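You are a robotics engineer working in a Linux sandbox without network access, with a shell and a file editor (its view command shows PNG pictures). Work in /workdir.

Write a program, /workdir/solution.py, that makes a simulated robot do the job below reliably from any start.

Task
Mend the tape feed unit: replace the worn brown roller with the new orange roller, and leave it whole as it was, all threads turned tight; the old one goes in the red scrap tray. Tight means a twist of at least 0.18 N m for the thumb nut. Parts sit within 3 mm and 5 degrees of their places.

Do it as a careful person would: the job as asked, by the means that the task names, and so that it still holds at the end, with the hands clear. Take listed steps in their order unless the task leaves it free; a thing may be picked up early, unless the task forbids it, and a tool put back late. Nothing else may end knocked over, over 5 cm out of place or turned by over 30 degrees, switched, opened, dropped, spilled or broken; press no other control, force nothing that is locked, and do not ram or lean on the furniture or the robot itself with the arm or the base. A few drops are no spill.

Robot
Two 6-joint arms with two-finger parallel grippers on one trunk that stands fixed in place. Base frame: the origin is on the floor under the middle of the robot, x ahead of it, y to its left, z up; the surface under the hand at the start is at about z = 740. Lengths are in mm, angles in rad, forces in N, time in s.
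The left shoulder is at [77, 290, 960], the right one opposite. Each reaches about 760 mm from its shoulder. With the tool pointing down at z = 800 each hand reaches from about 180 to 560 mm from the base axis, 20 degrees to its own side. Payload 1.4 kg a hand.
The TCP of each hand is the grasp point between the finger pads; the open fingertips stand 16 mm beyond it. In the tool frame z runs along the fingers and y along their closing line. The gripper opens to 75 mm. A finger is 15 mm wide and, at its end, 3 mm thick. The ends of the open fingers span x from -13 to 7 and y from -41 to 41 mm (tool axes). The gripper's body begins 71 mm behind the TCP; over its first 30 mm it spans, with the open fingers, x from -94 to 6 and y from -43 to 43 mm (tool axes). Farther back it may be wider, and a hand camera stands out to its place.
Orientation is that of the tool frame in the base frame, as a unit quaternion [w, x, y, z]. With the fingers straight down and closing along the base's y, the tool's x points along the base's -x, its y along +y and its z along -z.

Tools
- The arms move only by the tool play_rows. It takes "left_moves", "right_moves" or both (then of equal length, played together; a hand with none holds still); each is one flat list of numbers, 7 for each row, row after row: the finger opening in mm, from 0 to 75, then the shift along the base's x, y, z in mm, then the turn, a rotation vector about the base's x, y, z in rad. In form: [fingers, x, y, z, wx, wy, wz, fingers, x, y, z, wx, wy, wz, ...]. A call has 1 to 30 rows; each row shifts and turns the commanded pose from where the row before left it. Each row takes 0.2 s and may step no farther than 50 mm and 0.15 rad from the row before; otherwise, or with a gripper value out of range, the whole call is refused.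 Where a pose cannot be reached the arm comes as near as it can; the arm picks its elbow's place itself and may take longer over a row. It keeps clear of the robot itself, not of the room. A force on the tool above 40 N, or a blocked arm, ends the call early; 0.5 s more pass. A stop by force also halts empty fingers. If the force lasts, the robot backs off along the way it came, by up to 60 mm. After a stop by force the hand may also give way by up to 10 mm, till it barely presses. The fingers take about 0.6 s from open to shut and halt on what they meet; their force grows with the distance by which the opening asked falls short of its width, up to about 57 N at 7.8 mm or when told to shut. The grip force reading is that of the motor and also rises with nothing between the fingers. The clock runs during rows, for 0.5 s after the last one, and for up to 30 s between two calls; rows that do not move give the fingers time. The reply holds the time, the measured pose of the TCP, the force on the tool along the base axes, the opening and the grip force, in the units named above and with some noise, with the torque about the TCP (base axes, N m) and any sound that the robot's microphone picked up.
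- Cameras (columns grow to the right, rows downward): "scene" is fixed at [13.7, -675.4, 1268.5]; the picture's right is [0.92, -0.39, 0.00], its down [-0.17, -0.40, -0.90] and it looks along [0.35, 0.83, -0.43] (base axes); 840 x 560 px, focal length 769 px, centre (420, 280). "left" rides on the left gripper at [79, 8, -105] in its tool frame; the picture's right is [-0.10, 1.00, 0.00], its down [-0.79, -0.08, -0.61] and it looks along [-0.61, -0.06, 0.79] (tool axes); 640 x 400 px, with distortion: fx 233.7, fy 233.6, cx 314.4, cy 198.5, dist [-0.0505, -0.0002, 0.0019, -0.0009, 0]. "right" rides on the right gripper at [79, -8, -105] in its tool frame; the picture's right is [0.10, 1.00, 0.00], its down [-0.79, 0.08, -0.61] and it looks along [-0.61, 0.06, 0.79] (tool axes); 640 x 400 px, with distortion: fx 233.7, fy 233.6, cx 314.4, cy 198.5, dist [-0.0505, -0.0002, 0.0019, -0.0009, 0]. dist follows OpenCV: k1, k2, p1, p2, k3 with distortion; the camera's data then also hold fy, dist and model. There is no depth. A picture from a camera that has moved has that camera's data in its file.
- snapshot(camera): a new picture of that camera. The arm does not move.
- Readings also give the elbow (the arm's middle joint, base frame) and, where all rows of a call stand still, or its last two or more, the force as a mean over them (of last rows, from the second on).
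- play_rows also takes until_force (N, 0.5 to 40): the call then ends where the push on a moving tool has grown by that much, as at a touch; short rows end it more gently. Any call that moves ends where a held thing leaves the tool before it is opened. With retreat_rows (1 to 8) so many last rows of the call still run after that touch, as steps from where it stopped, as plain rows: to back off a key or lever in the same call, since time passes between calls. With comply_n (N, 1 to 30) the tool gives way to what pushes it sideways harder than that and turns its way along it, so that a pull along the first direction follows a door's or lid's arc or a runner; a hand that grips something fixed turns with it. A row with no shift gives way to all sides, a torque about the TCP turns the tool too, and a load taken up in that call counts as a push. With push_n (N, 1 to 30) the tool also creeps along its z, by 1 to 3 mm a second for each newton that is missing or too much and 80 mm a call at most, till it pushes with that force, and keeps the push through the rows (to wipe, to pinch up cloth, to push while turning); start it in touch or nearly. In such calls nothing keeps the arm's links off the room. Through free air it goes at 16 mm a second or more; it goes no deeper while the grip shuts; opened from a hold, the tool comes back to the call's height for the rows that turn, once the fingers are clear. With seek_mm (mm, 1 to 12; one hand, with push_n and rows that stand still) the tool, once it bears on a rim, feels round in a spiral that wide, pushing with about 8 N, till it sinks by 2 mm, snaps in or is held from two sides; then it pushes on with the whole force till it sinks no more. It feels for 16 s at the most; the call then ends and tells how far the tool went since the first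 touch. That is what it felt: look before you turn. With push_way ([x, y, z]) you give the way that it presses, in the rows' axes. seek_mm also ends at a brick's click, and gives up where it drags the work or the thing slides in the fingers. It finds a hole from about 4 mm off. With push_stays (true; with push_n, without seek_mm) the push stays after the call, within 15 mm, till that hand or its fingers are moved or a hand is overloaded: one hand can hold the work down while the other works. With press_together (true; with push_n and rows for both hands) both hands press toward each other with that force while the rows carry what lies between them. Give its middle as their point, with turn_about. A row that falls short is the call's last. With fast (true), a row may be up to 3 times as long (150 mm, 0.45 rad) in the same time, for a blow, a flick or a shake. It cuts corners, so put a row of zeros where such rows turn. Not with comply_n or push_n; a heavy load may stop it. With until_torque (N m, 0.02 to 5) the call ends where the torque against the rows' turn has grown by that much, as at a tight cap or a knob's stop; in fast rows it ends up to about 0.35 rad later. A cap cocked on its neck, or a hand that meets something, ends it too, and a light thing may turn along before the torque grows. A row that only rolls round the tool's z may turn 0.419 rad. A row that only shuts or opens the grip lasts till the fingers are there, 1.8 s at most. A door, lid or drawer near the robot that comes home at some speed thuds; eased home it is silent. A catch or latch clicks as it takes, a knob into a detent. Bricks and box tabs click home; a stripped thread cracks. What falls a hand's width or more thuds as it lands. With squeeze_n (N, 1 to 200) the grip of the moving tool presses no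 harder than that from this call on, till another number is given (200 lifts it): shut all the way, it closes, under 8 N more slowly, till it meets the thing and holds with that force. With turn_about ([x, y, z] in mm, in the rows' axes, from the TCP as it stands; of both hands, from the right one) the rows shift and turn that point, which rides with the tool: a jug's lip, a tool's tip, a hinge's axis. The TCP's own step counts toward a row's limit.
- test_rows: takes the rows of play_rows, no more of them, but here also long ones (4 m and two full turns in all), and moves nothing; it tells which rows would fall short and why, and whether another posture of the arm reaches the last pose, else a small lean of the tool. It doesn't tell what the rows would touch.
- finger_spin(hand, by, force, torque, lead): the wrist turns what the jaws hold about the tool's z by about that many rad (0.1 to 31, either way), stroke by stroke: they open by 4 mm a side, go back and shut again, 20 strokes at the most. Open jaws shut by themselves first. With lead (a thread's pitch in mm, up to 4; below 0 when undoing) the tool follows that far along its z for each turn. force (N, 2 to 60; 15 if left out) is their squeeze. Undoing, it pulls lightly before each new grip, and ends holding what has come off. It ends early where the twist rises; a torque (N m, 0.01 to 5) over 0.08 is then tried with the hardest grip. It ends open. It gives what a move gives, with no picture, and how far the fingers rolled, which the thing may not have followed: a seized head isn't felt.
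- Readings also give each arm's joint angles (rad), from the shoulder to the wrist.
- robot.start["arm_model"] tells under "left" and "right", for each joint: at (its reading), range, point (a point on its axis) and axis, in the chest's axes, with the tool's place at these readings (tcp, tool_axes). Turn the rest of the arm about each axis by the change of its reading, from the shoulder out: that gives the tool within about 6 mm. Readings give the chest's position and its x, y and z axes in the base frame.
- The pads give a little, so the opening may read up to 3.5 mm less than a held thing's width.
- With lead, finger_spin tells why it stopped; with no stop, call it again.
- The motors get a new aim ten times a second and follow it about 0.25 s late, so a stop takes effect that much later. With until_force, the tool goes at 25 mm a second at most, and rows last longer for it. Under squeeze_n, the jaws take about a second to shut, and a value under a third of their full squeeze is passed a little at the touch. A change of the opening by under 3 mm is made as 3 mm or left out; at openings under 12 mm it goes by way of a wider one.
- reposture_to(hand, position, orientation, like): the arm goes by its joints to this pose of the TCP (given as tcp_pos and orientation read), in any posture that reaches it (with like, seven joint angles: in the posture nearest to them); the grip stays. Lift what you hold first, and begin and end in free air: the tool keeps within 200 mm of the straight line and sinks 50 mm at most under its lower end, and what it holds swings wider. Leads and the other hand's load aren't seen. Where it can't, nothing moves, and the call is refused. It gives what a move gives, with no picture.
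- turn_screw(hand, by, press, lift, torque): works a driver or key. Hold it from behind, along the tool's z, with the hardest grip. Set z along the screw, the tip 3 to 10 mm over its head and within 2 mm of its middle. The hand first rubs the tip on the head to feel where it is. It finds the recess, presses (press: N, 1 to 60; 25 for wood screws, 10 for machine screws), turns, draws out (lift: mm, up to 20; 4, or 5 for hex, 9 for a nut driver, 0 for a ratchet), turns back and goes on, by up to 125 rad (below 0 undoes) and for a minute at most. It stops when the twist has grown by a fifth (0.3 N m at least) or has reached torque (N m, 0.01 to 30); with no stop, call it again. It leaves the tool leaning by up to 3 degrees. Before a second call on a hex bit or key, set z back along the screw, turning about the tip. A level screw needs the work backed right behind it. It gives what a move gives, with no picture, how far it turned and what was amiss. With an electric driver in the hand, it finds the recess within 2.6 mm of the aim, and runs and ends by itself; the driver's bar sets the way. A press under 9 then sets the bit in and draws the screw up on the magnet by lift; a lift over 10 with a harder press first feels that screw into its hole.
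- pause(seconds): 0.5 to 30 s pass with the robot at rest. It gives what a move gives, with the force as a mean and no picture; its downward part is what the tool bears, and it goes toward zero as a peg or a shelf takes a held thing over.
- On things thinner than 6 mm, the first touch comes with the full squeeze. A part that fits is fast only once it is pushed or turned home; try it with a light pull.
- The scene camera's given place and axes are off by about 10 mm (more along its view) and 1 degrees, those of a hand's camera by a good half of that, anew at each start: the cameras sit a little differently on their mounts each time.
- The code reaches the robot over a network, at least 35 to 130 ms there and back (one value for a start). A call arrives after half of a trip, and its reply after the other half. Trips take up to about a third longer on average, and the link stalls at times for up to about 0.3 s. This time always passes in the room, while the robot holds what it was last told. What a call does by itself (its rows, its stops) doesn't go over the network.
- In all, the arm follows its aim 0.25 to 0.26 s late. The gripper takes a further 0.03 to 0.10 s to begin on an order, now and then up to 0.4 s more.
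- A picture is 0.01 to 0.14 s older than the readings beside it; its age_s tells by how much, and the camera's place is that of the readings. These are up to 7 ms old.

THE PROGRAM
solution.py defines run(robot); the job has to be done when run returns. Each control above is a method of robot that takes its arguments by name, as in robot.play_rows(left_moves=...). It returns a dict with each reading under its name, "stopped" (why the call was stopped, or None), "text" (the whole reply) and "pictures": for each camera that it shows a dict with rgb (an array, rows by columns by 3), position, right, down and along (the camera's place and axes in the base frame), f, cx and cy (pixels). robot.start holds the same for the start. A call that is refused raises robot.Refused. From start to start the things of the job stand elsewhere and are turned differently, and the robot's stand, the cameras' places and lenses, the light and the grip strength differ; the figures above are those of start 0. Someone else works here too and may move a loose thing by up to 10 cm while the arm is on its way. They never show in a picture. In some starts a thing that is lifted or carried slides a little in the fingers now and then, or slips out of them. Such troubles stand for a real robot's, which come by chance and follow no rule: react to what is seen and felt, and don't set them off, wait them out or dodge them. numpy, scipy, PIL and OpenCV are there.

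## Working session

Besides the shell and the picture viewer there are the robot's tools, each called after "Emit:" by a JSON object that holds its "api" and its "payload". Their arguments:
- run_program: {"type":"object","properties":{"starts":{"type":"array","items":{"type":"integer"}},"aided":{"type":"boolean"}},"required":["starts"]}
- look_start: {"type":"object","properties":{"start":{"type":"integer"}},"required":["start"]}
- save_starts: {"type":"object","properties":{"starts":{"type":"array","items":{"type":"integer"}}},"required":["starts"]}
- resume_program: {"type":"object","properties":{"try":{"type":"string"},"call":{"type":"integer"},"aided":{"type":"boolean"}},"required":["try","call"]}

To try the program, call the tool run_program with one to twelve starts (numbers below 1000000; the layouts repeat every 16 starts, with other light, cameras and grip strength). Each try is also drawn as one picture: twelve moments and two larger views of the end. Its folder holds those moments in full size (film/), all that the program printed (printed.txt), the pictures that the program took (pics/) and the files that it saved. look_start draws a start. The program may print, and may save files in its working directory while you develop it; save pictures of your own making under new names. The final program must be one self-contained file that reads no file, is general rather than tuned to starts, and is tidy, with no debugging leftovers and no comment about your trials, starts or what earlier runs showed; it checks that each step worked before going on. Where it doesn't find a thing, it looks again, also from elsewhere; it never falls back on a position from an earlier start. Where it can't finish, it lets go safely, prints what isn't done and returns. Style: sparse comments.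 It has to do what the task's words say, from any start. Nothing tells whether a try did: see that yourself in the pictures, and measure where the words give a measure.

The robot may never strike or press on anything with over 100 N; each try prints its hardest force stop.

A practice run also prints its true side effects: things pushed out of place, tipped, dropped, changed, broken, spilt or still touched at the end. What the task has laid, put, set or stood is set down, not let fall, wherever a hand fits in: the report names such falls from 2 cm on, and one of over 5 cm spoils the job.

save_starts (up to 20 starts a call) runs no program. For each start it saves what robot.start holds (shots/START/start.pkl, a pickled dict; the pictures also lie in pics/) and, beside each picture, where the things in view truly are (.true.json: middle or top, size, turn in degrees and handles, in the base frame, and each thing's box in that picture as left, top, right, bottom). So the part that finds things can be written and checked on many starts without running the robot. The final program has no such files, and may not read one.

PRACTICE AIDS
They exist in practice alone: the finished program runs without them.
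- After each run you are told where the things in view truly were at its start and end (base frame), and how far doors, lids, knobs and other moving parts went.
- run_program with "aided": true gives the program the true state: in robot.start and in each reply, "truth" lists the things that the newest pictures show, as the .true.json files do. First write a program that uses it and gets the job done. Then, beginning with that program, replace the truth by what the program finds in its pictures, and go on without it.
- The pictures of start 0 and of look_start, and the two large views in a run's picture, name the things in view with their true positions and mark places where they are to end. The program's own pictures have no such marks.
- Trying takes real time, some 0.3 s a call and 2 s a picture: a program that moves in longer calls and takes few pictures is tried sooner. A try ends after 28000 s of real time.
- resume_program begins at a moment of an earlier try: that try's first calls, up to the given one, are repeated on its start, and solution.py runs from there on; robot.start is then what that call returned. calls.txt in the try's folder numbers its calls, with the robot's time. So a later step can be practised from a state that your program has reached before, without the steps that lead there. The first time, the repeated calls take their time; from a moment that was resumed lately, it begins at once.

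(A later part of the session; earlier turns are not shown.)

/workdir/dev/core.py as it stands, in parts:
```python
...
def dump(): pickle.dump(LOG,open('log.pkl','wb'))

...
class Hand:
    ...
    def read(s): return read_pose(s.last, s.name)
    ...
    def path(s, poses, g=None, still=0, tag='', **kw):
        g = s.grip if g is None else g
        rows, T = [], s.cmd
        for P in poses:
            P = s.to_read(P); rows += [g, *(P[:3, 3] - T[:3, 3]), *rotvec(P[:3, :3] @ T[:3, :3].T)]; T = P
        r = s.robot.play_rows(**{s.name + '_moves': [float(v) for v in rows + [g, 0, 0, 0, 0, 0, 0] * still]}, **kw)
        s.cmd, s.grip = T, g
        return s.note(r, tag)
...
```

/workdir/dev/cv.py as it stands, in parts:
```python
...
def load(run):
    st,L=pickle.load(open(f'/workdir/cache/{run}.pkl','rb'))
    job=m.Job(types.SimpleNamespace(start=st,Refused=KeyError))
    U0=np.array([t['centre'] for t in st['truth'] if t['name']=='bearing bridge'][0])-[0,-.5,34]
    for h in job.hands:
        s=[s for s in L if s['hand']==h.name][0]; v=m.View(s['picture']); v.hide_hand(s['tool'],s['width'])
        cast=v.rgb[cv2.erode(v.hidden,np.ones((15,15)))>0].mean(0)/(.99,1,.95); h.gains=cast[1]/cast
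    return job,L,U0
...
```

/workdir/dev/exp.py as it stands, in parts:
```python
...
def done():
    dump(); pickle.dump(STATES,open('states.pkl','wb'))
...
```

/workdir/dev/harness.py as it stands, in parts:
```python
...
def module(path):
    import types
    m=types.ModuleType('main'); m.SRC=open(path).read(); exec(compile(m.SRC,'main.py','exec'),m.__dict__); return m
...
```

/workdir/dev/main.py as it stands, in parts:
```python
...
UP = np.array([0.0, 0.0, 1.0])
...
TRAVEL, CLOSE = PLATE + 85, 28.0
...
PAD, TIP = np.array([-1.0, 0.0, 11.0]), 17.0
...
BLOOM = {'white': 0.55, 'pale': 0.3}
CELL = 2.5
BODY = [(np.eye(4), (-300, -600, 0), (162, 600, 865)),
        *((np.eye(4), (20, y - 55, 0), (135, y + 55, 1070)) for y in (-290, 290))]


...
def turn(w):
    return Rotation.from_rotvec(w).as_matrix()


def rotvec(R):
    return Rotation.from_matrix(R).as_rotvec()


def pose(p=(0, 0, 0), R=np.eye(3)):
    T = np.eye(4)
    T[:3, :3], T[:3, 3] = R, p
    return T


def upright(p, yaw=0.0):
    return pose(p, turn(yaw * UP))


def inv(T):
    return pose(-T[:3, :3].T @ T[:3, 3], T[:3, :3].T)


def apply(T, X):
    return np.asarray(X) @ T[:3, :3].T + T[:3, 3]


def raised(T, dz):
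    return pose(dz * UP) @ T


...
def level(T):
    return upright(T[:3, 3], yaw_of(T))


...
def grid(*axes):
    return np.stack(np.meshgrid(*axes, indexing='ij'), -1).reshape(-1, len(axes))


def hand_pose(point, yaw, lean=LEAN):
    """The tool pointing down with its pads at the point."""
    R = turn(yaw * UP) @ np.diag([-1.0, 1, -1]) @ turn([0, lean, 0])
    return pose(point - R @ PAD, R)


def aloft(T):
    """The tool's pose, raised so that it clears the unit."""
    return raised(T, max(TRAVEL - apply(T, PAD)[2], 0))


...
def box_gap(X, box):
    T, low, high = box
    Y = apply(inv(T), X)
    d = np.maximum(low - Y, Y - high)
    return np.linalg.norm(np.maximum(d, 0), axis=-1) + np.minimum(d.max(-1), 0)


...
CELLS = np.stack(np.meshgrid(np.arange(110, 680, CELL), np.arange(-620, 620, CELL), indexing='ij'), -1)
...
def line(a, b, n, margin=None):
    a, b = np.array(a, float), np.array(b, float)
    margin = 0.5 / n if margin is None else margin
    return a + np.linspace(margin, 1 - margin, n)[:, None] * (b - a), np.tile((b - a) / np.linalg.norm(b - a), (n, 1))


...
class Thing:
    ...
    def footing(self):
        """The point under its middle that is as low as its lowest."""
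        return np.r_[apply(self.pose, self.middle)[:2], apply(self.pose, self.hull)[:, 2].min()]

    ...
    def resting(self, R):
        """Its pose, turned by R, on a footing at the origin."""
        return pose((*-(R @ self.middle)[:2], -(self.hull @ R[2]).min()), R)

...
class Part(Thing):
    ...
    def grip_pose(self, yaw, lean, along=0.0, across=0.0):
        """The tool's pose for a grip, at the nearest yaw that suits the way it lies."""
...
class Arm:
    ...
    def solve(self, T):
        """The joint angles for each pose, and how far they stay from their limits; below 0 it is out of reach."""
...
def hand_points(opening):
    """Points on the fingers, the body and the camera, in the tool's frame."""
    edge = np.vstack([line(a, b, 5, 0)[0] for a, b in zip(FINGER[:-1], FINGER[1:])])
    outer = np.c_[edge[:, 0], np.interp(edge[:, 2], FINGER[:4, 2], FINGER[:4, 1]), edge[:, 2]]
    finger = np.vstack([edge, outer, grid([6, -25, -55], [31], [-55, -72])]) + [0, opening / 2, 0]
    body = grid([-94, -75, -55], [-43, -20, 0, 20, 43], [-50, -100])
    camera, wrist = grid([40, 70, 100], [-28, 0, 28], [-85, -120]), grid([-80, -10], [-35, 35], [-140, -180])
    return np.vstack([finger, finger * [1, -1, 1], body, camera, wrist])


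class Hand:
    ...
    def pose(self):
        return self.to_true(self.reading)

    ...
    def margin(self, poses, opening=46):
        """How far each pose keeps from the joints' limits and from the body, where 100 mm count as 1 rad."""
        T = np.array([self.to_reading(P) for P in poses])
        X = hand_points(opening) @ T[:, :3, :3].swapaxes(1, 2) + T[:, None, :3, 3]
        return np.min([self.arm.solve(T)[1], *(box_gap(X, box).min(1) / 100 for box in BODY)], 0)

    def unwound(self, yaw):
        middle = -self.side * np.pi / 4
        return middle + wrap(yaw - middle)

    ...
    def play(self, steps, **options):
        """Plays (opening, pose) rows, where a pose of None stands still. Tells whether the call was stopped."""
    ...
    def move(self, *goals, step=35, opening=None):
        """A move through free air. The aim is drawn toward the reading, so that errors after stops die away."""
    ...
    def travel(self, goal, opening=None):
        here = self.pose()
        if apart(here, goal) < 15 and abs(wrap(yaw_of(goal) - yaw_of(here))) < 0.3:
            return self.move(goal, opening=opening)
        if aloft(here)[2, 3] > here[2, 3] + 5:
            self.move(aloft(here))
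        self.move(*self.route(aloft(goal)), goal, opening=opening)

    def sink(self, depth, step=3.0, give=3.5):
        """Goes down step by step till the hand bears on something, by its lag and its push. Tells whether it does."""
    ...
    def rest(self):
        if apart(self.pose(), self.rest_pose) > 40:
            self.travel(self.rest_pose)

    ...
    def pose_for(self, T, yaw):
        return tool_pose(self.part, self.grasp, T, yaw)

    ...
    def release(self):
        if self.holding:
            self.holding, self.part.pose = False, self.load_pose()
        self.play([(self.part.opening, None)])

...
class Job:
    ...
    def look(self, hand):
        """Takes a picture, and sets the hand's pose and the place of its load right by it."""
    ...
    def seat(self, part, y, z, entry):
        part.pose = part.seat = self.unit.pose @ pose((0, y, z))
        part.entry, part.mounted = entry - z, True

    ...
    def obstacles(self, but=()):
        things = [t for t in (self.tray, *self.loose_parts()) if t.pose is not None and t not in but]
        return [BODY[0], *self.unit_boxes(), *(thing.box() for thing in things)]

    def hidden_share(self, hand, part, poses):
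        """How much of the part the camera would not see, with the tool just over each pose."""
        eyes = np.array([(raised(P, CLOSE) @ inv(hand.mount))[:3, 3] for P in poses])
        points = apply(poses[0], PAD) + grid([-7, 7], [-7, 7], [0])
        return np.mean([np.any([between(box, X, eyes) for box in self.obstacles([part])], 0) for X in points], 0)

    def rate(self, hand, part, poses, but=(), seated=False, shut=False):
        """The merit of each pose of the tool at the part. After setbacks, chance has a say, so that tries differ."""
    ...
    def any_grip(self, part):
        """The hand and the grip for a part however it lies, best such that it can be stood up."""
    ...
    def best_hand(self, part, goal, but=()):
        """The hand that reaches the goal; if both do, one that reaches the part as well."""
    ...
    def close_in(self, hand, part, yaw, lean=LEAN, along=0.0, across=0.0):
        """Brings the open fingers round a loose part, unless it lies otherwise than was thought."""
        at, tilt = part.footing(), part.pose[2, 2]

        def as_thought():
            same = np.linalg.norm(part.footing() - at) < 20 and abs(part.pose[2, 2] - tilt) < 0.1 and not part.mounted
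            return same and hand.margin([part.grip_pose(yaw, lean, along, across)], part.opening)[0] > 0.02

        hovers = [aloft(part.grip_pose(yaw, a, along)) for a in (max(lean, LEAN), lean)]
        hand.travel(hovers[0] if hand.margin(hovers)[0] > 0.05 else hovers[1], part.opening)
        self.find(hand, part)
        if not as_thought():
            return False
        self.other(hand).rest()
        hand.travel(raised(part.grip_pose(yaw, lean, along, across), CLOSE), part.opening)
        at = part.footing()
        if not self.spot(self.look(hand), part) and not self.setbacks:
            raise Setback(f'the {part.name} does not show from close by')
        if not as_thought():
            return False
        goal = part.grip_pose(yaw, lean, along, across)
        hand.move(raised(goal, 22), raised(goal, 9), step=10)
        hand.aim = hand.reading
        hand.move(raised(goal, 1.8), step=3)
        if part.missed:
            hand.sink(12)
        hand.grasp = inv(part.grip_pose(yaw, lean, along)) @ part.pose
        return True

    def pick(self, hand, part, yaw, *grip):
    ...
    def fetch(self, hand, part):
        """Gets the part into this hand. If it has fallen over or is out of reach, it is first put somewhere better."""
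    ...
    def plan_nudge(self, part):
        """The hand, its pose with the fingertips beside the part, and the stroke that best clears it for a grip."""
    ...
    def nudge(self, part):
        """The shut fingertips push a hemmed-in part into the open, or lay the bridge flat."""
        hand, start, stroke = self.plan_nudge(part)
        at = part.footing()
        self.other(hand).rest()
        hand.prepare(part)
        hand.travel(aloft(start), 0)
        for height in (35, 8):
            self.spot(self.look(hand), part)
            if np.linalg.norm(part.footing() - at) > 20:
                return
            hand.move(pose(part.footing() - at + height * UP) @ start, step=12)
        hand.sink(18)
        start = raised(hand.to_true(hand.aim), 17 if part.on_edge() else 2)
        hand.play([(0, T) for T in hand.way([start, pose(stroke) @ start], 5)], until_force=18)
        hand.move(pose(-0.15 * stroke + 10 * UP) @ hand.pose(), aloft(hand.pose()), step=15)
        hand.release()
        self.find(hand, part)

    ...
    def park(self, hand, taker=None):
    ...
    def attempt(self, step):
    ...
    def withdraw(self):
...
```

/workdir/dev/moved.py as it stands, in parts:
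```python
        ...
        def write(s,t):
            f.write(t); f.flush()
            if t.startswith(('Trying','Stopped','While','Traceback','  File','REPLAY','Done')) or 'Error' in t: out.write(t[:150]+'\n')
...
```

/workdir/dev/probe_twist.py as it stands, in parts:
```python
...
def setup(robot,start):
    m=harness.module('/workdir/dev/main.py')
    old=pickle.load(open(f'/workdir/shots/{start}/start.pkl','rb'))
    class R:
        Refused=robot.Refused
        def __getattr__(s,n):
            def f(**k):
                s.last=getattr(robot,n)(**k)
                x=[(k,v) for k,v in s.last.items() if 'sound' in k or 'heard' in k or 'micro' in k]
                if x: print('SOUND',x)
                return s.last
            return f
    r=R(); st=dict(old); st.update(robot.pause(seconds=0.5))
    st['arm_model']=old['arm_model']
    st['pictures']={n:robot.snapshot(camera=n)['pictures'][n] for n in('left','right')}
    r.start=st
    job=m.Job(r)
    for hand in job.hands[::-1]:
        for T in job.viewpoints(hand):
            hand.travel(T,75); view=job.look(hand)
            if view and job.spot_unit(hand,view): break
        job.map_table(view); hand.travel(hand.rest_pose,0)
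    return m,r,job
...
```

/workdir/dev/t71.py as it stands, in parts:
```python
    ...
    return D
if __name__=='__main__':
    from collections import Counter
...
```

View /tmp/v355.png

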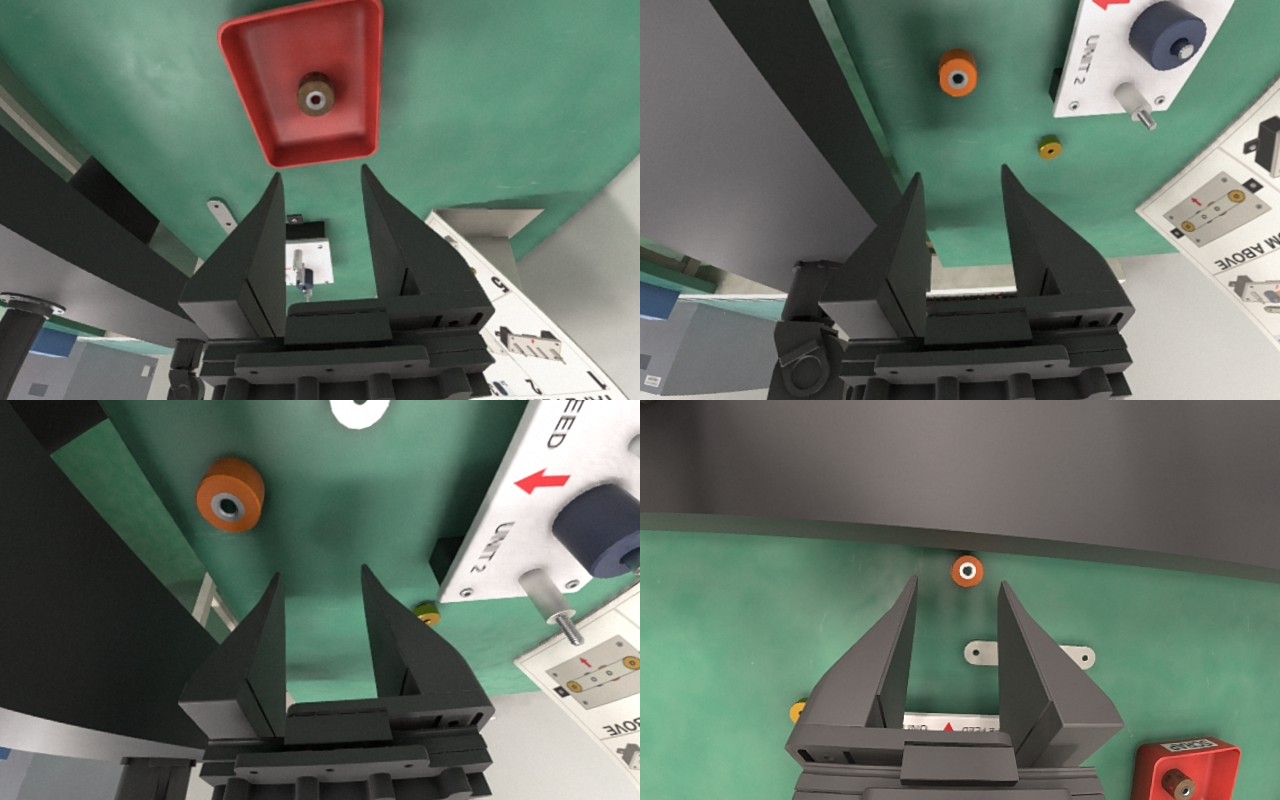

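```bash
cd /workdir && ls runs/*/body.pkl; cat > dev/t80.py <<'E'
import sys,pickle; sys.path.insert(0,'/workdir/dev')
import numpy as np, harness
np.set_printoptions(precision=2,suppress=True,linewidth=200)
def world(path='/workdir/dev/main.py',unit=(367,-87),shot=322):
    m=harness.module(path)
    class R: start=pickle.load(open(f'/workdir/shots/{shot}/start.pkl','rb'))
    j=m.Job(R); j.unit.pose=m.upright((*unit,m.PLATE))
    j.seat(j.bridge,0,m.BRIDGE_SEAT,m.STUD_TOP); j.seat(j.worn,m.AXLE,0,m.AXLE_TOP)
    for nut,y in zip(j.nuts,(-m.STUD,m.STUD)): j.seat(nut,y,m.NUT_SEAT,m.STUD_TOP)
    j.new.seat,j.new.entry=j.worn.seat,j.worn.entry
    j.tray.pose=m.upright((unit[0]+50,unit[1]+300,m.TABLE))
    for p in j.parts: p.mounted=False
    j.worn.pose=m.raised(j.tray.pose,4)
    j.nuts[0].pose=m.upright((unit[0]-30,unit[1]-150,m.TABLE)); j.nuts[1].pose=m.upright((unit[0]-30,unit[1]+150,m.TABLE))
    j.bridge.pose=m.upright((unit[0]-104,unit[1]+88,m.TABLE))
    j.room=np.minimum(m.CELLS[...,0]-150,200.)
    return m,j
if __name__=='__main__':
    m,j=world(); part=j.new
    for x in (195,185,178,172):
        part.pose=m.upright((x,-78,m.TABLE)); print('x',x,j.any_grip(part))
    part.pose=m.upright((178,-78,m.TABLE))
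    for h in j.hands:
        G=m.grid(h.unwound(np.arange(24)*np.pi/12),np.radians([-60,-45,-30,-15,0,15,25,35]))
        P=[part.grip_pose(*g) for g in G]; T=np.array(P)
        X=m.hand_points(46)@T[:,:3,:3].swapaxes(1,2)+T[:,None,:3,3]
        jm=h.arm.solve(T)[1]; ja=h.arm.solve(np.array([m.aloft(p) for p in P]))[1]; dk=m.box_gap(X,m.BODY[0]).min(1)
        ob=np.min([m.box_gap(X+3*m.UP,b).min(1) for b in j.obstacles([part])[1:]],0)
        for g,a,b,c,d,z in zip(G,jm,ja,dk,ob,X[...,2].min(1)):
            if c>-3: print(h.name,np.degrees(g).round(),'joints %.2f %.2f deck %.0f obst %.0f low %.0f'%(a,b,c,d,z))
E
python dev/t80.py
```

```text
runs/057_start2/body.pkl
runs/058_start2/body.pkl
x 195 [<main.Hand object at 0x7f5d36d27d90>, -0.0, 0.6108652381980153, 0, 0]
x 185 [<main.Hand object at 0x7f5d36d27d90>, -0.0, 0.6108652381980153, 0, 0]
x 178 [<main.Hand object at 0x7f5d36d27d90>, -0.0, 0.6108652381980153, 0, 0]
x 172 None
left [ 0. 15.] joints 0.66 0.32 deck -3 obst 35 low 745
left [ 0. 25.] joints 0.52 0.20 deck 3 obst 25 low 744
left [ 0. 35.] joints 0.34 0.06 deck 7 obst 12 low 744
left [15. 25.] joints 0.72 0.39 deck 1 obst 22 low 744
left [15. 35.] joints 0.63 0.32 deck 1 obst 3 low 744
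left [-210.  -60.] joints -1.00 -1.00 deck -3 obst -4 low 712
left [-195.  -60.] joints -1.00 -1.00 deck 3 obst -12 low 712
left [-180.  -60.] joints -0.43 -0.43 deck 9 obst -10 low 712
left [-165.  -60.] joints -0.15 -0.15 deck 3 obst -12 low 712
left [-150.  -60.] joints 0.26 0.26 deck -3 obst -4 low 712
left [-15.  25.] joints 0.32 0.01 deck 1 obst 22 low 744
left [-15.  35.] joints 0.06 -0.23 deck 1 obst 12 low 744
right [ 0. 15.] joints 0.90 0.50 deck -3 obst 35 low 745
right [ 0. 25.] joints 0.79 0.40 deck 3 obst 25 low 744
right [ 0. 35.] joints 0.63 0.28 deck 7 obst 12 low 744
right [15. 25.] joints 0.69 0.32 deck 1 obst 22 low 744
right [15. 35.] joints 0.50 0.18 deck 1 obst 3 low 744
right [150. -60.] joints -0.29 -0.29 deck -3 obst -4 low 712
right [165. -60.] joints -0.51 -0.51 deck 3 obst -12 low 712
right [180. -60.] joints -0.66 -0.66 deck 9 obst -10 low 712
right [195. -60.] joints -0.79 -0.79 deck 3 obst -12 low 712
right [210. -60.] joints -0.89 -0.89 deck -3 obst -4 low 712
right [-15.  25.] joints 0.90 0.50 deck 1 obst 22 low 744
right [-15.  35.] joints 0.79 0.41 deck 1 obst 12 low 744
```

```bash
cd /workdir && python - <<'E'
import pickle,re,collections
D=pickle.load(open('runs/058_start2/body.pkl','rb'))
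print(len(D))
for d in D[:4]: print(d['hand'],d['opening'],d['text'][:600].replace('\n',' | ')); print()
E
ls dev/t7*.py; sed -n 1,40p dev/t72.py
```

```text
440
left 41 left hand would fall short: row 24, 25, 26, 27, 28 (row 24: the arm would meet the robot's body; short by 4.0 mm and 0.0 rad; no clear posture reaches the last pose from here)

left 41 left hand would fall short: row 20, 21, 22, 23, 24, 25, 26, 27, 28 (row 20: the arm would meet the robot's body; short by 11.0 mm and 0.0 rad; no clear posture reaches the last pose from here)

left 41 every row is in reach

left 41 left hand would fall short: row 24, 25, 26, 27 (row 24: the arm would meet the robot's body; short by 6.0 mm and 0.0 rad; no clear posture reaches the last pose from here; it does with the tool turned by [0.244, 0.105, 0.052] rad about the base axes)

dev/t7.py
dev/t70.py
dev/t71.py
dev/t72.py
dev/t73.py
dev/t74.py
dev/t75.py
import sys; sys.path.insert(0,'/workdir/dev')
from t71 import *
from collections import defaultdict
D=[x for x in data() if x[2]=='free' or (x[1]>=4 and 'body' in x[2])]
def pair(x):
    d,i,w,s=x
    return d['goals'][-1 if i is None else i-1], None if i is None else d['goals'][i]
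trunk=np.eye(4),(-300,-600,0),(162,600,865)
S=defaultdict(list)
for x in D:
    a,b=pair(x)
    if b is None: continue
    P=m.hand_points(x[0]['opening']); X=m.apply(a,P); g=m.box_gap(X,trunk); k=g.argmin()
    if g[k]>9: 
        r=np.hypot(X[:,0]-77,abs(X[:,1])-290); j=r.argmin(); print('far',g[k].round(),'r',r[j].round(),P[j].round(),X[j].round(),'pad',m.apply(a,m.PAD).round(),x[0]['margin'][x[1]-1].round(2))
    else: S[tuple((abs(P[k])*[np.sign(P[k][0]),1,np.sign(P[k][2])]-[0,x[0]['opening']/2*(k<152),0]).round().astype(int).tolist())].append(g[k])
for k,v in sorted(S.items(),key=lambda kv:-len(kv[1]))[:16]: print(k,len(v),np.percentile(v,[0,50,100]).round())
```

```bash
cd /workdir && python - <<'E'
import pickle,json,numpy as np,glob
for s in range(16):
    st=pickle.load(open(f'shots/{s}/start.pkl','rb')); p=st['pictures']['scene']
    print(s,np.round(p['position']),np.round(p['along'],2),round(p['f']),np.round(st['chest position']))
E
```

```text
0 [  14. -675. 1268.] [ 0.35  0.83 -0.43] 769 [ -0.   0. 960.]
1 [ -25.  756. 1110.] [ 0.49 -0.83 -0.27] 760 [  0.   0. 960.]
2 [ 157. -636. 1364.] [ 0.17  0.79 -0.59] 761 [ -0.   0. 960.]
3 [  90. -703. 1457.] [ 0.25  0.68 -0.69] 769 [ -0.  -0. 960.]
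4 [ -69.  718. 1315.] [ 0.44 -0.75 -0.5 ] 720 [ -0.  -0. 960.]
5 [-195. -943. 1574.] [ 0.48  0.68 -0.55] 769 [  0.   0. 960.]
6 [-242. -746. 1584.] [ 0.53  0.6  -0.6 ] 769 [ -0.  -0. 960.]
7 [  52. -129. 1755.] [ 0.28  0.08 -0.96] 766 [  0.   0. 960.]
8 [  -89. -1153.  1151.] [ 0.45  0.87 -0.19] 769 [  0.  -0. 960.]
9 [  60.   -4. 1780.] [ 0.24  0.   -0.97] 717 [ -0.   0. 960.]
10 [ 156.  796. 1132.] [ 0.23 -0.92 -0.31] 693 [ -0.  -0. 960.]
11 [  53. -663. 1331.] [ 0.31  0.79 -0.52] 769 [  0.   0. 960.]
12 [  -77. -1044.  1281.] [ 0.46  0.82 -0.34] 769 [ -0.   0. 960.]
13 [ 207.  488. 1535.] [ 0.23 -0.58 -0.78] 685 [ -0.  -0. 960.]
14 [ 134. -705. 1359.] [ 0.39  0.77 -0.5 ] 769 [ -0.  -0. 960.]
15 [  50. -892. 1548.] [ 0.21  0.81 -0.55] 769 [  0.   0. 960.]
```

```bash
cd /workdir && python - <<'E'
import pickle,numpy as np,cv2
out=[]
for s in (10,2):
    p=pickle.load(open(f'shots/{s}/start.pkl','rb'))['pictures']['scene']
    im=cv2.resize(p['rgb'][...,::-1].copy(),None,fx=1,fy=1)
    R=np.array([p['right'],p['down'],p['along']])
    def pr(X):
        c=R@(np.array(X,float)-p['position']); return (int(p['f']*c[0]/c[2]+p['cx']),int(p['f']*c[1]/c[2]+p['cy']))
    for x,z,col in ((160,863,(0,255,255)),(160,800,(255,255,0)),(160,740,(0,0,255)),(120,740,(255,0,255))):
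        cv2.line(im,pr((x,-400,z)),pr((x,400,z)),col,1,cv2.LINE_AA)
    out.append(im)
cv2.imwrite('/tmp/deck.png',np.hstack(out))
E
```

```text
(no output)
```

View /tmp/deck.png

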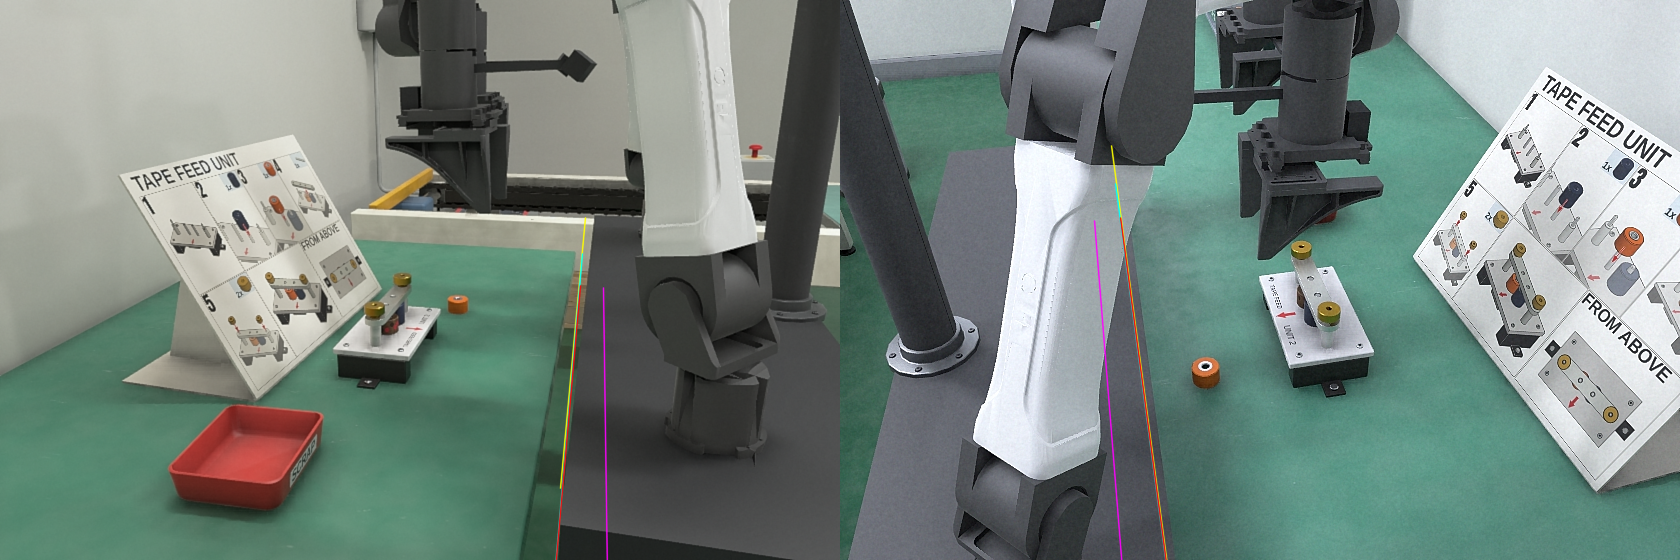

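```bash
cd /workdir && cat > dev/probe_low.py <<'E'
"""Dev only: how near the fingertips may come to the deck at table height."""
import pickle, numpy as np, harness, re
def go(robot):
    m=harness.module('/workdir/dev/main.py'); job=m.Job(robot); out=[]
    for h in job.hands: h.travel(h.rest_pose,46)
    h=job.hands[1]
    for opening in (46,0):
        h.play([(opening,None)]*3)
        Rs=[((yaw,lean,0),m.hand_pose(m.UP,np.radians(yaw),np.radians(lean))[:3,:3]) for yaw,lean in ((0,0),(0,15),(0,25),(0,35),(0,45),(20,35),(-20,35))]
        Rs+=[((yaw,lean,sl),m.turn([0,np.radians(sl),0])@m.hand_pose(m.UP,np.radians(yaw),np.radians(lean))[:3,:3]) for yaw in (45,90,135) for lean in (0,) for sl in (15,30,45,55)]
        for key,R in Rs:
            for z in (748,775) if key[2]==0 else (748,):
                y=-60
                P=lambda x,z: m.pose(np.array([x,y,z])-R@m.PAD,R)
                xs=np.arange(224,119,-4.); goals=[m.hand_pose(np.array([330,y,900]),np.radians(key[0])/2,0),P(260,z)]+[P(x,z) for x in xs]
                rows=[];a=h.aim
                for T in goals: rows+=[opening,*(T[:3,3]-a[:3,3]),*m.rotvec(T[:3,:3]@a[:3,:3].T)]; a=T
                r=robot.test_rows(right_moves=[round(float(v),5) for v in rows])
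                g=re.search(r'\(row (\d+): (.*?);.*?short by ([\d.]+)',r['text'])
                if not g: print(opening,key,z,'free'); continue
                i=int(g[1])-1; T=goals[i]; X=m.apply(T,m.hand_points(opening))+[float(g[3]),0,0]; gap=m.box_gap(X,m.BODY[0]); k=gap.argmin()
                print(opening,key,z,'x',round(m.apply(T,m.PAD)[0]+float(g[3])),g[2][-12:],'gap %.0f'%gap[k],X[k].round(),'jm %.2f'%h.arm.solve(T[None])[1][0])
                out.append((opening,key,z,T,float(g[3]),g[2]))
    pickle.dump(out,open('low.pkl','wb'))
E
cat > solution.py <<'E'
import sys; sys.path.insert(0,'/workdir/dev')
import probe_low
def run(robot): probe_low.go(robot)
E
```

```text
(no output)
```

Emit:
{"api": "run_program", "payload": {"starts": [355], "aided": true}}

```text
start 355: the program ran to its end; ended at 16 s after 56 calls; force stops 0; side effects: none; picture: runs/067_start355/film.png
truly, at the start (base frame, mm): blue pinch roller middle [367.0, -103.0, 794.0], turned -90.0 degrees; orange roller middle [237.0, -138.0, 751.0], turned 128.0 degrees; bearing bridge middle [367.0, -87.0, 814.0], turned -90.0 degrees; thumb nut middle [367.0, -25.0, 826.0], turned -90.0 degrees; thumb nut middle [367.0, -149.0, 826.0], turned -90.0 degrees; worn brown roller middle [367.0, -70.0, 791.0], turned -90.0 degrees; red scrap tray inside top [417.0, 213.0, 744.0], turned -87.0 degrees; red scrap tray middle [417.0, 213.0, 757.0], turned -87.0 degrees; leaflet middle [648.0, -213.0, 873.0], turned -97.0 degrees
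truly, at the end (base frame, mm): blue pinch roller middle [367.0, -103.0, 794.0], turned -90.0 degrees; orange roller middle [237.0, -138.0, 751.0], turned 128.0 degrees; bearing bridge middle [367.0, -87.0, 814.0], turned -90.0 degrees; thumb nut middle [367.0, -25.0, 826.0], turned -90.0 degrees; thumb nut middle [367.0, -149.0, 826.0], turned -90.0 degrees; worn brown roller middle [367.0, -70.0, 791.0], turned -90.0 degrees; red scrap tray inside top [417.0, 213.0, 744.0], turned -87.0 degrees; red scrap tray middle [417.0, 213.0, 757.0], turned -87.0 degrees; leaflet middle [648.0, -213.0, 873.0], turned -97.0 degrees
8 x 160 robot's body gap -22 [140. -47. 760.] jm 0.48
46 (45, 0, 55) 748 x 283 he shoulder) gap 103 [265. -47. 763.] jm -0.18
46 (90, 0, 15) 748 x 193 robot's body gap -4 [158. -67. 826.] jm 0.89
46 (90, 0, 30) 748 x 178 robot's body gap -9 [153. -66. 756.] jm 0.70
46 (90, 0, 45) 748 x 166 robot's body gap -18 [144. -66. 762.] jm 0.47
46 (90, 0, 55) 748 x 278 he shoulder) gap 96 [258. -66. 766.] jm -0.15
46 (135, 0, 15) 748 x 241 robot's body gap 2 [164. -25. 832.] jm 0.67
46 (135, 0, 30) 748 x 217 robot's body gap 2 [164. -25. 849.] jm 0.53
46 (135, 0, 45) 748 x 186 robot's body gap -1 [161. -25. 859.] jm 0.41
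46 (135, 0, 55) 748 x 270 he shoulder) gap 91 [253. -75. 762.] jm -0.07
0 (0, 0, 0) 748 x 172 robot's body gap -21 [131. -88. 844.] jm 0.76
0 (0, 0, 0) 775 x 172 robot's body gap 3 [165. -38. 832.] jm 0.78
0 (0, 15, 0) 748 x 159 robot's body gap -14 [144. -88. 851.] jm 0.87
0 (0, 15, 0) 775 x 166 robot's body gap -4 [158. -57. 771.] jm 0.86
0 (0, 25, 0) 748 x 150 robot's body gap -21 [141. -57. 746.] jm 0.86
0 (0, 25, 0) 775 x 163 robot's body gap -8 [154. -57. 773.] jm 0.75
0 (0, 35, 0) 748 x 141 robot's body gap -30 [132. -57. 747.] jm 0.74
0 (0, 35, 0) 775 x 160 robot's body gap -11 [151. -57. 774.] jm 0.60
0 (0, 45, 0) 748 x 129 robot's body gap -42 [120. -57. 749.] jm 0.62
0 (0, 45, 0) 775 x 155 robot's body gap -16 [146. -57. 776.] jm 0.46
0 (20, 35, 0) 748 x 148 robot's body gap -23 [139. -61. 747.] jm 0.53
0 (20, 35, 0) 775 x 161 robot's body gap -10 [152. -61. 774.] jm 0.43
0 (-20, 35, 0) 748 x 148 robot's body gap -23 [139. -59. 747.] jm 0.87
0 (-20, 35, 0) 775 x 161 robot's body gap -10 [152. -59. 774.] jm 0.84
0 (45, 0, 15) 748 x 173 robot's body gap -11 [151. -69. 853.] jm 0.91
0 (45, 0, 30) 748 x 155 robot's body gap -16 [146. -63. 746.] jm 0.75
0 (45, 0, 45) 748 x 142 robot's body gap -29 [133. -63. 749.] jm 0.55
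0 (45, 0, 55) 748 x 283 he shoulder) gap 112 [274. -63. 750.] jm -0.18
0 (90, 0, 15) 748 x 184 robot's body gap -4 [158.  33. 818.] jm 0.90
0 (90, 0, 30) 748 x 160 robot's body gap -9 [153.  33. 822.] jm 0.74
0 (90, 0, 45) 748 x 142 robot's body gap -26 [136. -66. 746.] jm 0.55
0 (90, 0, 55) 748 x 278 he shoulder) gap 110 [272. -66. 747.] jm -0.15
0 (135, 0, 15) 748 x 230 robot's body gap -9 [153. -25. 832.] jm 0.67
0 (135, 0, 30) 748 x 202 robot's body gap -13 [149. -25. 849.] jm 0.57
0 (135, 0, 45) 748 x 176 robot's body gap -6 [151. -25. 859.] jm 0.43
0 (135, 0, 55) 748 x 270 he shoulder) gap 101 [263. -59. 749.] jm -0.07
```

```bash
cd /workdir && cp dev/main.py solution.py
```

```text
(no output)
```

```bash
cd /workdir && cat > dev/t81.py <<'E'
import sys,glob,os,re; sys.path.insert(0,'/workdir/dev')
import numpy as np, harness
from multiprocessing import Pool
def one(d):
    run=os.path.basename(d); sol=open(d+'/solution.py').read()
    if 'shove' in sol or 'probe' in sol or 'drops' in sol: return None
    L=harness.load(run); out=[]; last={}; 
    if len(L)<250: return None
    for i,(n,kw,r) in enumerate(L):
        for t in r.get('truth') or []:
            if t['name'] in('orange roller','bearing bridge','red scrap tray'):
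                c=np.array(t['centre']); k=t['name']
                if k in last and c[2]<760 and last[k][0][2]<760 and np.linalg.norm(c-last[k][0])>15:
                    held=any(5<min(x[2].get('left_grip_width',0) or 99,99)<33 and x[2].get('left_gripper_force',0)>8 or 5<(x[2].get('right_grip_width',0) or 99)<33 and x[2].get('right_gripper_force',0)>8 for x in L[last[k][1]:i+1])
                    if not held or k=='red scrap tray': out.append((run,i,k,last[k][0].round(),c.round(),round(float(np.linalg.norm(c-last[k][0]))),t.get('turn',t.get('yaw')),last[k][2]))
                last[k]=c,i,t.get('turn',t.get('yaw'))
    return out
ds=[os.path.dirname(f) for f in sorted(glob.glob('/workdir/runs/*/log.pkl'))]
with Pool(4) as p: R=[r for r in p.map(one,ds) if r is not None]
print(len(R),'runs')
for r in R:
    for e in r: print(*e)
E
time python dev/t81.py
```

```text
108 runs
019_start5 135 orange roller [ 273. -149.  751.] [ 228. -135.  752.] 47 33.0 33.0
019_start5 136 orange roller [ 228. -135.  752.] [ 200. -126.  751.] 29 28.0 33.0
019_start8 168 bearing bridge [357. 111. 744.] [337. 132. 744.] 29 -90.0 -90.0
019_start8 169 bearing bridge [337. 132. 744.] [320. 150. 744.] 25 -90.0 -90.0
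022_start56 172 bearing bridge [240. -77. 744.] [255. -54. 744.] 27 -90.0 -90.0
022_start56 173 bearing bridge [255. -54. 744.] [270. -31. 744.] 27 -89.0 -90.0
034_start117 180 bearing bridge [311. 103. 744.] [267. 130. 744.] 52 -91.0 -90.0
041_start132 152 orange roller [284. -73. 751.] [258. -32. 751.] 49 -82.0 -79.0
041_start132 153 orange roller [258. -32. 751.] [244.  -9. 751.] 27 -91.0 -82.0
041_start132 154 orange roller [244.  -9. 751.] [234.   7. 751.] 19 -96.0 -91.0
042_start145 176 bearing bridge [404. 129. 744.] [448. 148. 744.] 48 -145.0 -145.0
043_start155 178 bearing bridge [307. 164. 744.] [303. 215. 744.] 51 -90.0 -90.0
043_start159 178 bearing bridge [307. 246. 744.] [321. 292. 744.] 48 -89.0 -89.0
043_start159 180 bearing bridge [322. 296. 744.] [333. 335. 744.] 41 -89.0 -89.0
044_start161 145 orange roller [363. -53. 751.] [302. -46. 751.] 61 -35.0 -35.0
065_start336 171 bearing bridge [ 265. -141.  744.] [ 290. -186.  744.] 51 -89.0 -89.0
real	0m14.900s
user	0m3.060s
sys	0m3.341s
```

```bash
cd /workdir && python - <<'E'
p='dev/main.py'; s=open(p).read()
def rep(a,b,n=1):
    global s
    assert s.count(a)==n,(a,s.count(a)); s=s.replace(a,b)
rep("""CELL = 2.5
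BODY = [(np.eye(4), (-300, -600, 0), (162, 600, 865)),
        *((np.eye(4), (20, y - 55, 0), (135, y + 55, 1070)) for y in (-290, 290))]""",
"""CELL = 2.5
DECK = 162.0
BODY = [(np.eye(4), (-300, -600, 792), (DECK, 600, 865)),
        *((np.eye(4), (20, y - 55, 865), (135, y + 55, 1070)) for y in (-290, 290))]""")
rep('''def aloft(T):
    """The tool's pose, raised so that it clears the unit."""
    return raised(T, max(TRAVEL - apply(T, PAD)[2], 0))
''','''def over(T, dz):
    """The tool's pose, raised, and on a slant where the robot's deck overhangs it."""
    return pose((max(DECK + 28 - apply(T, PAD)[0], 0) * dz / 35, 0, dz)) @ T


def aloft(T):
    """The tool's pose, raised so that it clears the unit."""
    return over(T, max(TRAVEL - apply(T, PAD)[2], 0))
''')
rep("grid([40, 70, 100], [-28, 0, 28], [-85, -120])","grid([40, 70, 100], [-28, 0, 28], [-90, -120])")
rep("(raised(P, CLOSE) @ inv(hand.mount))","(over(P, CLOSE) @ inv(hand.mount))")
rep("hand.travel(raised(part.grip_pose(yaw, lean, along, across), CLOSE), part.opening)","hand.travel(over(part.grip_pose(yaw, lean, along, across), CLOSE), part.opening)")
rep("hand.move(raised(goal, 22), raised(goal, 9), step=10)","hand.move(over(goal, 22), over(goal, 9), step=10)")
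rep("hand.move(pose(part.footing() - at + height * UP) @ start, step=12)","hand.move(over(pose(part.footing() - at) @ start, height), step=12)")
open(p,'w').write(s)
E
cat > dev/t82.py <<'E'
import sys; sys.path.insert(0,'/workdir/dev')
from t80 import *
from multiprocessing import Pool
kind,path=sys.argv[1],(sys.argv[2] if len(sys.argv)>2 else '/workdir/dev/main.py')
def cell(a):
    x,y=a; m,j=world(path,unit=(367,-37))
    j.new.pose=m.upright((420,-350,m.TABLE))
    part={'r':j.new,'n':j.nuts[0],'b':j.bridge}[kind[0]]
    if part is not j.bridge: j.bridge.pose=m.upright((263,51 if y<0 else -125,m.TABLE))
    R=np.eye(3)
    if kind[1:2]=='l': R=m.turn(np.radians(float(kind[2:]))*m.UP)@m.turn([0,np.pi/2,0])
    elif kind[1:]: R=m.turn(np.radians(float(kind[1:]))*m.UP)
    part.pose=m.pose((x,y,m.TABLE))@part.resting(R)
    g=j.any_grip(part)
    if g: return '%s%4.0f/%3.0f'%(g[0].name[0].upper(),np.degrees(g[1]),np.degrees(g[2]))
    try: h,P,st=j.plan_nudge(part); return '%s n%4.0f/%2.0f'%(h.name[0],np.degrees(np.arctan2(st[1],st[0])),np.degrees(np.arccos(-P[2,2])))
    except m.Setback: return '   --    '
xs,ys=(155,165,175,185,195,205,215),(-300,-220,-140,-60,20,100,200,300)
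with Pool(8) as p: R=p.map(cell,[(x,y) for x in xs for y in ys])
print(kind,'   ',*['%10d'%y for y in ys])
for i,x in enumerate(xs): print(x,*['%-10s'%r for r in R[i*len(ys):(i+1)*len(ys)]])
E
export OMP_NUM_THREADS=1 OPENBLAS_NUM_THREADS=1; nproc; time python dev/t82.py r; python dev/t82.py b; python dev/t82.py nl40
```

```text
1
r           -300       -220       -140        -60         20        100        200        300
155 r n  90/37 r n  90/37 R  -0/ 35     --         --         --      l n -90/37 l n  90/37
165 r n  90/37 R  15/ 35  R  -0/ 35  R -15/ 35  L  15/ 35  L  -0/ 35  L  -0/ 35  l n  90/37
175 R  -0/ 35  R  -0/ 35  R  -0/ 35  R  -0/ 35  L  -0/ 35  L  -0/ 35  L  -0/ 35  L  -0/ 35 
185 R  -0/ 35  R  -0/ 35  R -15/ 35  R  -0/ 35  L  15/ 35  L  15/ 35  L  -0/ 35  L  -0/ 35 
195 R  -0/ 35  R  -0/ 35  R -30/ 35  R  -0/ 35  L  45/ 35  L  15/ 35  L  -0/ 35  L  -0/ 35 
205 R  15/ 35  R -30/ 35  R -30/ 35  R -60/ 35  L  45/ 35  L  45/ 35  L  -0/ 35  L  -0/ 35 
215 R  45/ 35  R -30/ 35  R -60/ 35  R -60/ 35  L  60/ 35  L  60/ 35  L  45/ 35  L  45/ 35 
b           -300       -220       -140        -60         20        100        200        300
155 r n  90/37 r n  90/37 r n  90/37 r n  90/37    --      l n -90/37 l n -90/37 l n  90/37
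165 r n  90/37 r n  90/37 r n  90/37 r n  90/37 r n  90/37 l n -90/37 l n  90/37 l n  90/37
175 r n  90/37 r n  90/37 r n  90/37 r n  90/37 r n  90/37 r n  90/37 l n  90/37 l n  90/37
185 r n  90/37 r n  90/37 r n  90/37 r n  90/37 r n  90/37 l n  90/37 l n  90/37 l n  90/37
195 r n   0/37 r n   0/37 r n   0/37 r n  90/37 r n  90/37 l n   0/37 l n   0/37 l n   0/37
205 r n   0/37 r n   0/37 l n   0/37 l n   0/37 l n   0/37 l n   0/37 l n   0/37 l n   0/37
215 r n   0/20 r n   0/20 r n   0/20 r n   0/20 l n   0/20 l n   0/20 l n   0/20 l n   0/20
nl40           -300       -220       -140        -60         20        100        200        300
155    --         --         --         --         --         --         --         --     
165 r n -80/37 r n -80/37 r n -80/37 r n 100/37 l n -80/37 l n -80/37 l n -80/37 l n -80/37
175 r n  70/37 r n  70/37 r n -80/37 r n -80/37 l n -80/37 l n  70/37 l n  70/37 l n  70/37
185 R  40/ 35  L  40/ 35  L  40/ 35  L  40/ 35  L  40/ 35  L  40/ 35  L  40/ 35  L  40/ 35 
195 R  40/ 35  L  40/ 35  L  40/ 35  L  40/ 35  L  40/ 35  L  40/ 35  L  40/ 35  L  40/ 35 
205 R  40/ 35  L  40/ 35  R -50/ 35  R -50/ 35  L  40/ 35  L  40/ 35  L  40/ 35  L  40/ 35 
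215 R  40/ 35  L  40/ 35  R -50/ 35  r n -80/20 l n  70/20 L  40/ 35  L  40/ 35  L  40/ 35 
real	0m32.537s
user	0m55.757s
sys	0m7.483s
```

```bash
cd /workdir && cat > dev/deck.py <<'E'
"""Dev only: sets the orange roller down by the deck, unknown to the job."""
import numpy as np
def relocate(m,rec,s,part,x,y):
    tr=[t for t in rec.start['truth'] if t['name']=='bearing bridge'][0]['centre']; off=tr[0]-s.unit.pose[0,3]
    col=s.table[:,abs(m.CELLS[0,:,1]-y)<60].mean(1)>.5; edge=m.CELLS[np.argmax(col),0,0]+off
    x=max(x,edge+14)-off
    old=part.pose.copy(); lean=np.radians(35); T=m.upright((x,y,m.TABLE))
    best=None
    for h in s.hands:
        for yaw in np.radians([0,15,-15]):
            P=m.hand_pose(m.apply(T,part.grip*m.UP),yaw,lean); a=min(h.margin([P,m.aloft(P)]))
            yaws=h.unwound(np.arange(24)*np.pi/12); M=s.rate(h,part,[part.grip_pose(w,lean) for w in yaws])
            if np.isfinite(M.max()) and (best is None or a>best[0]): best=a,h,yaw,yaws[M.argmax()]
    if best is None or best[0]<.03: print('Trying: cannot relocate',best and best[0]); return False
    _,h,yaw,w=best
    if not s.pick(h,part,w,lean,0,0): return False
    P=h.pose_for(T,yaw); h.travel(m.aloft(P)); h.move(m.over(P,9),step=15); h.move(m.raised(P,6),step=3); h.sink(20); h.release(); h.move(m.aloft(h.pose()),step=20); s.look(h)
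    t=[t['centre'] for t in rec.last.get('truth') or [] if t['name']=='orange roller']; h.rest()
    print('Trying: relocated to',t,'edge',round(edge),'off',round(off,1)); 
    d=old[:3,3]-part.pose[:3,3]; part.pose=m.pose(d*min(1,90/np.linalg.norm(d)))@m.level(part.pose); return True
def seeded(rec): return np.random.default_rng(int(abs(sum(rec.start['left_tcp_pos'])*1e3+sum(rec.start['right_tcp_pos'])*7e4)))
def make():
    def patch(m,rec):
        put=m.Job.put_on; done=[]; rng=seeded(rec)
        def put_on(s,part):
            if part is s.new and not done:
                done.append(1)
                for _ in range(4):
                    if relocate(m,rec,s,part,rng.uniform(168,192),part.pose[1,3]+rng.uniform(-50,50)): break
            return put(s,part)
        m.Job.put_on=put_on
    return patch
def many(n):
    def patch(m,rec):
        rng=seeded(rec)
        def run(s):
            s.attempt(s.survey); s.new.seat,s.new.entry=s.worn.seat,s.worn.entry
            for k in range(n):
                def step():
                    h=s.best_hand(s.new,s.new.seat); s.fetch(h,s.new); print('Trying: FETCHED',rec.n); s.park(h)
                try:
                    for _ in range(6):
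                        if relocate(m,rec,s,s.new,rng.uniform(166,195),rng.uniform(-240,110)): s.attempt(step); break
                except (m.Impasse,m.Setback) as e: print('Stopped',e); break
            s.withdraw()
        m.Job.run=run
    return patch
E
cat > solution.py <<'E'
import sys; sys.path.insert(0,'/workdir/dev')
import harness, deck
def run(robot): harness.go(robot,patch=deck.many(4))
E
```

```text
(no output)
```

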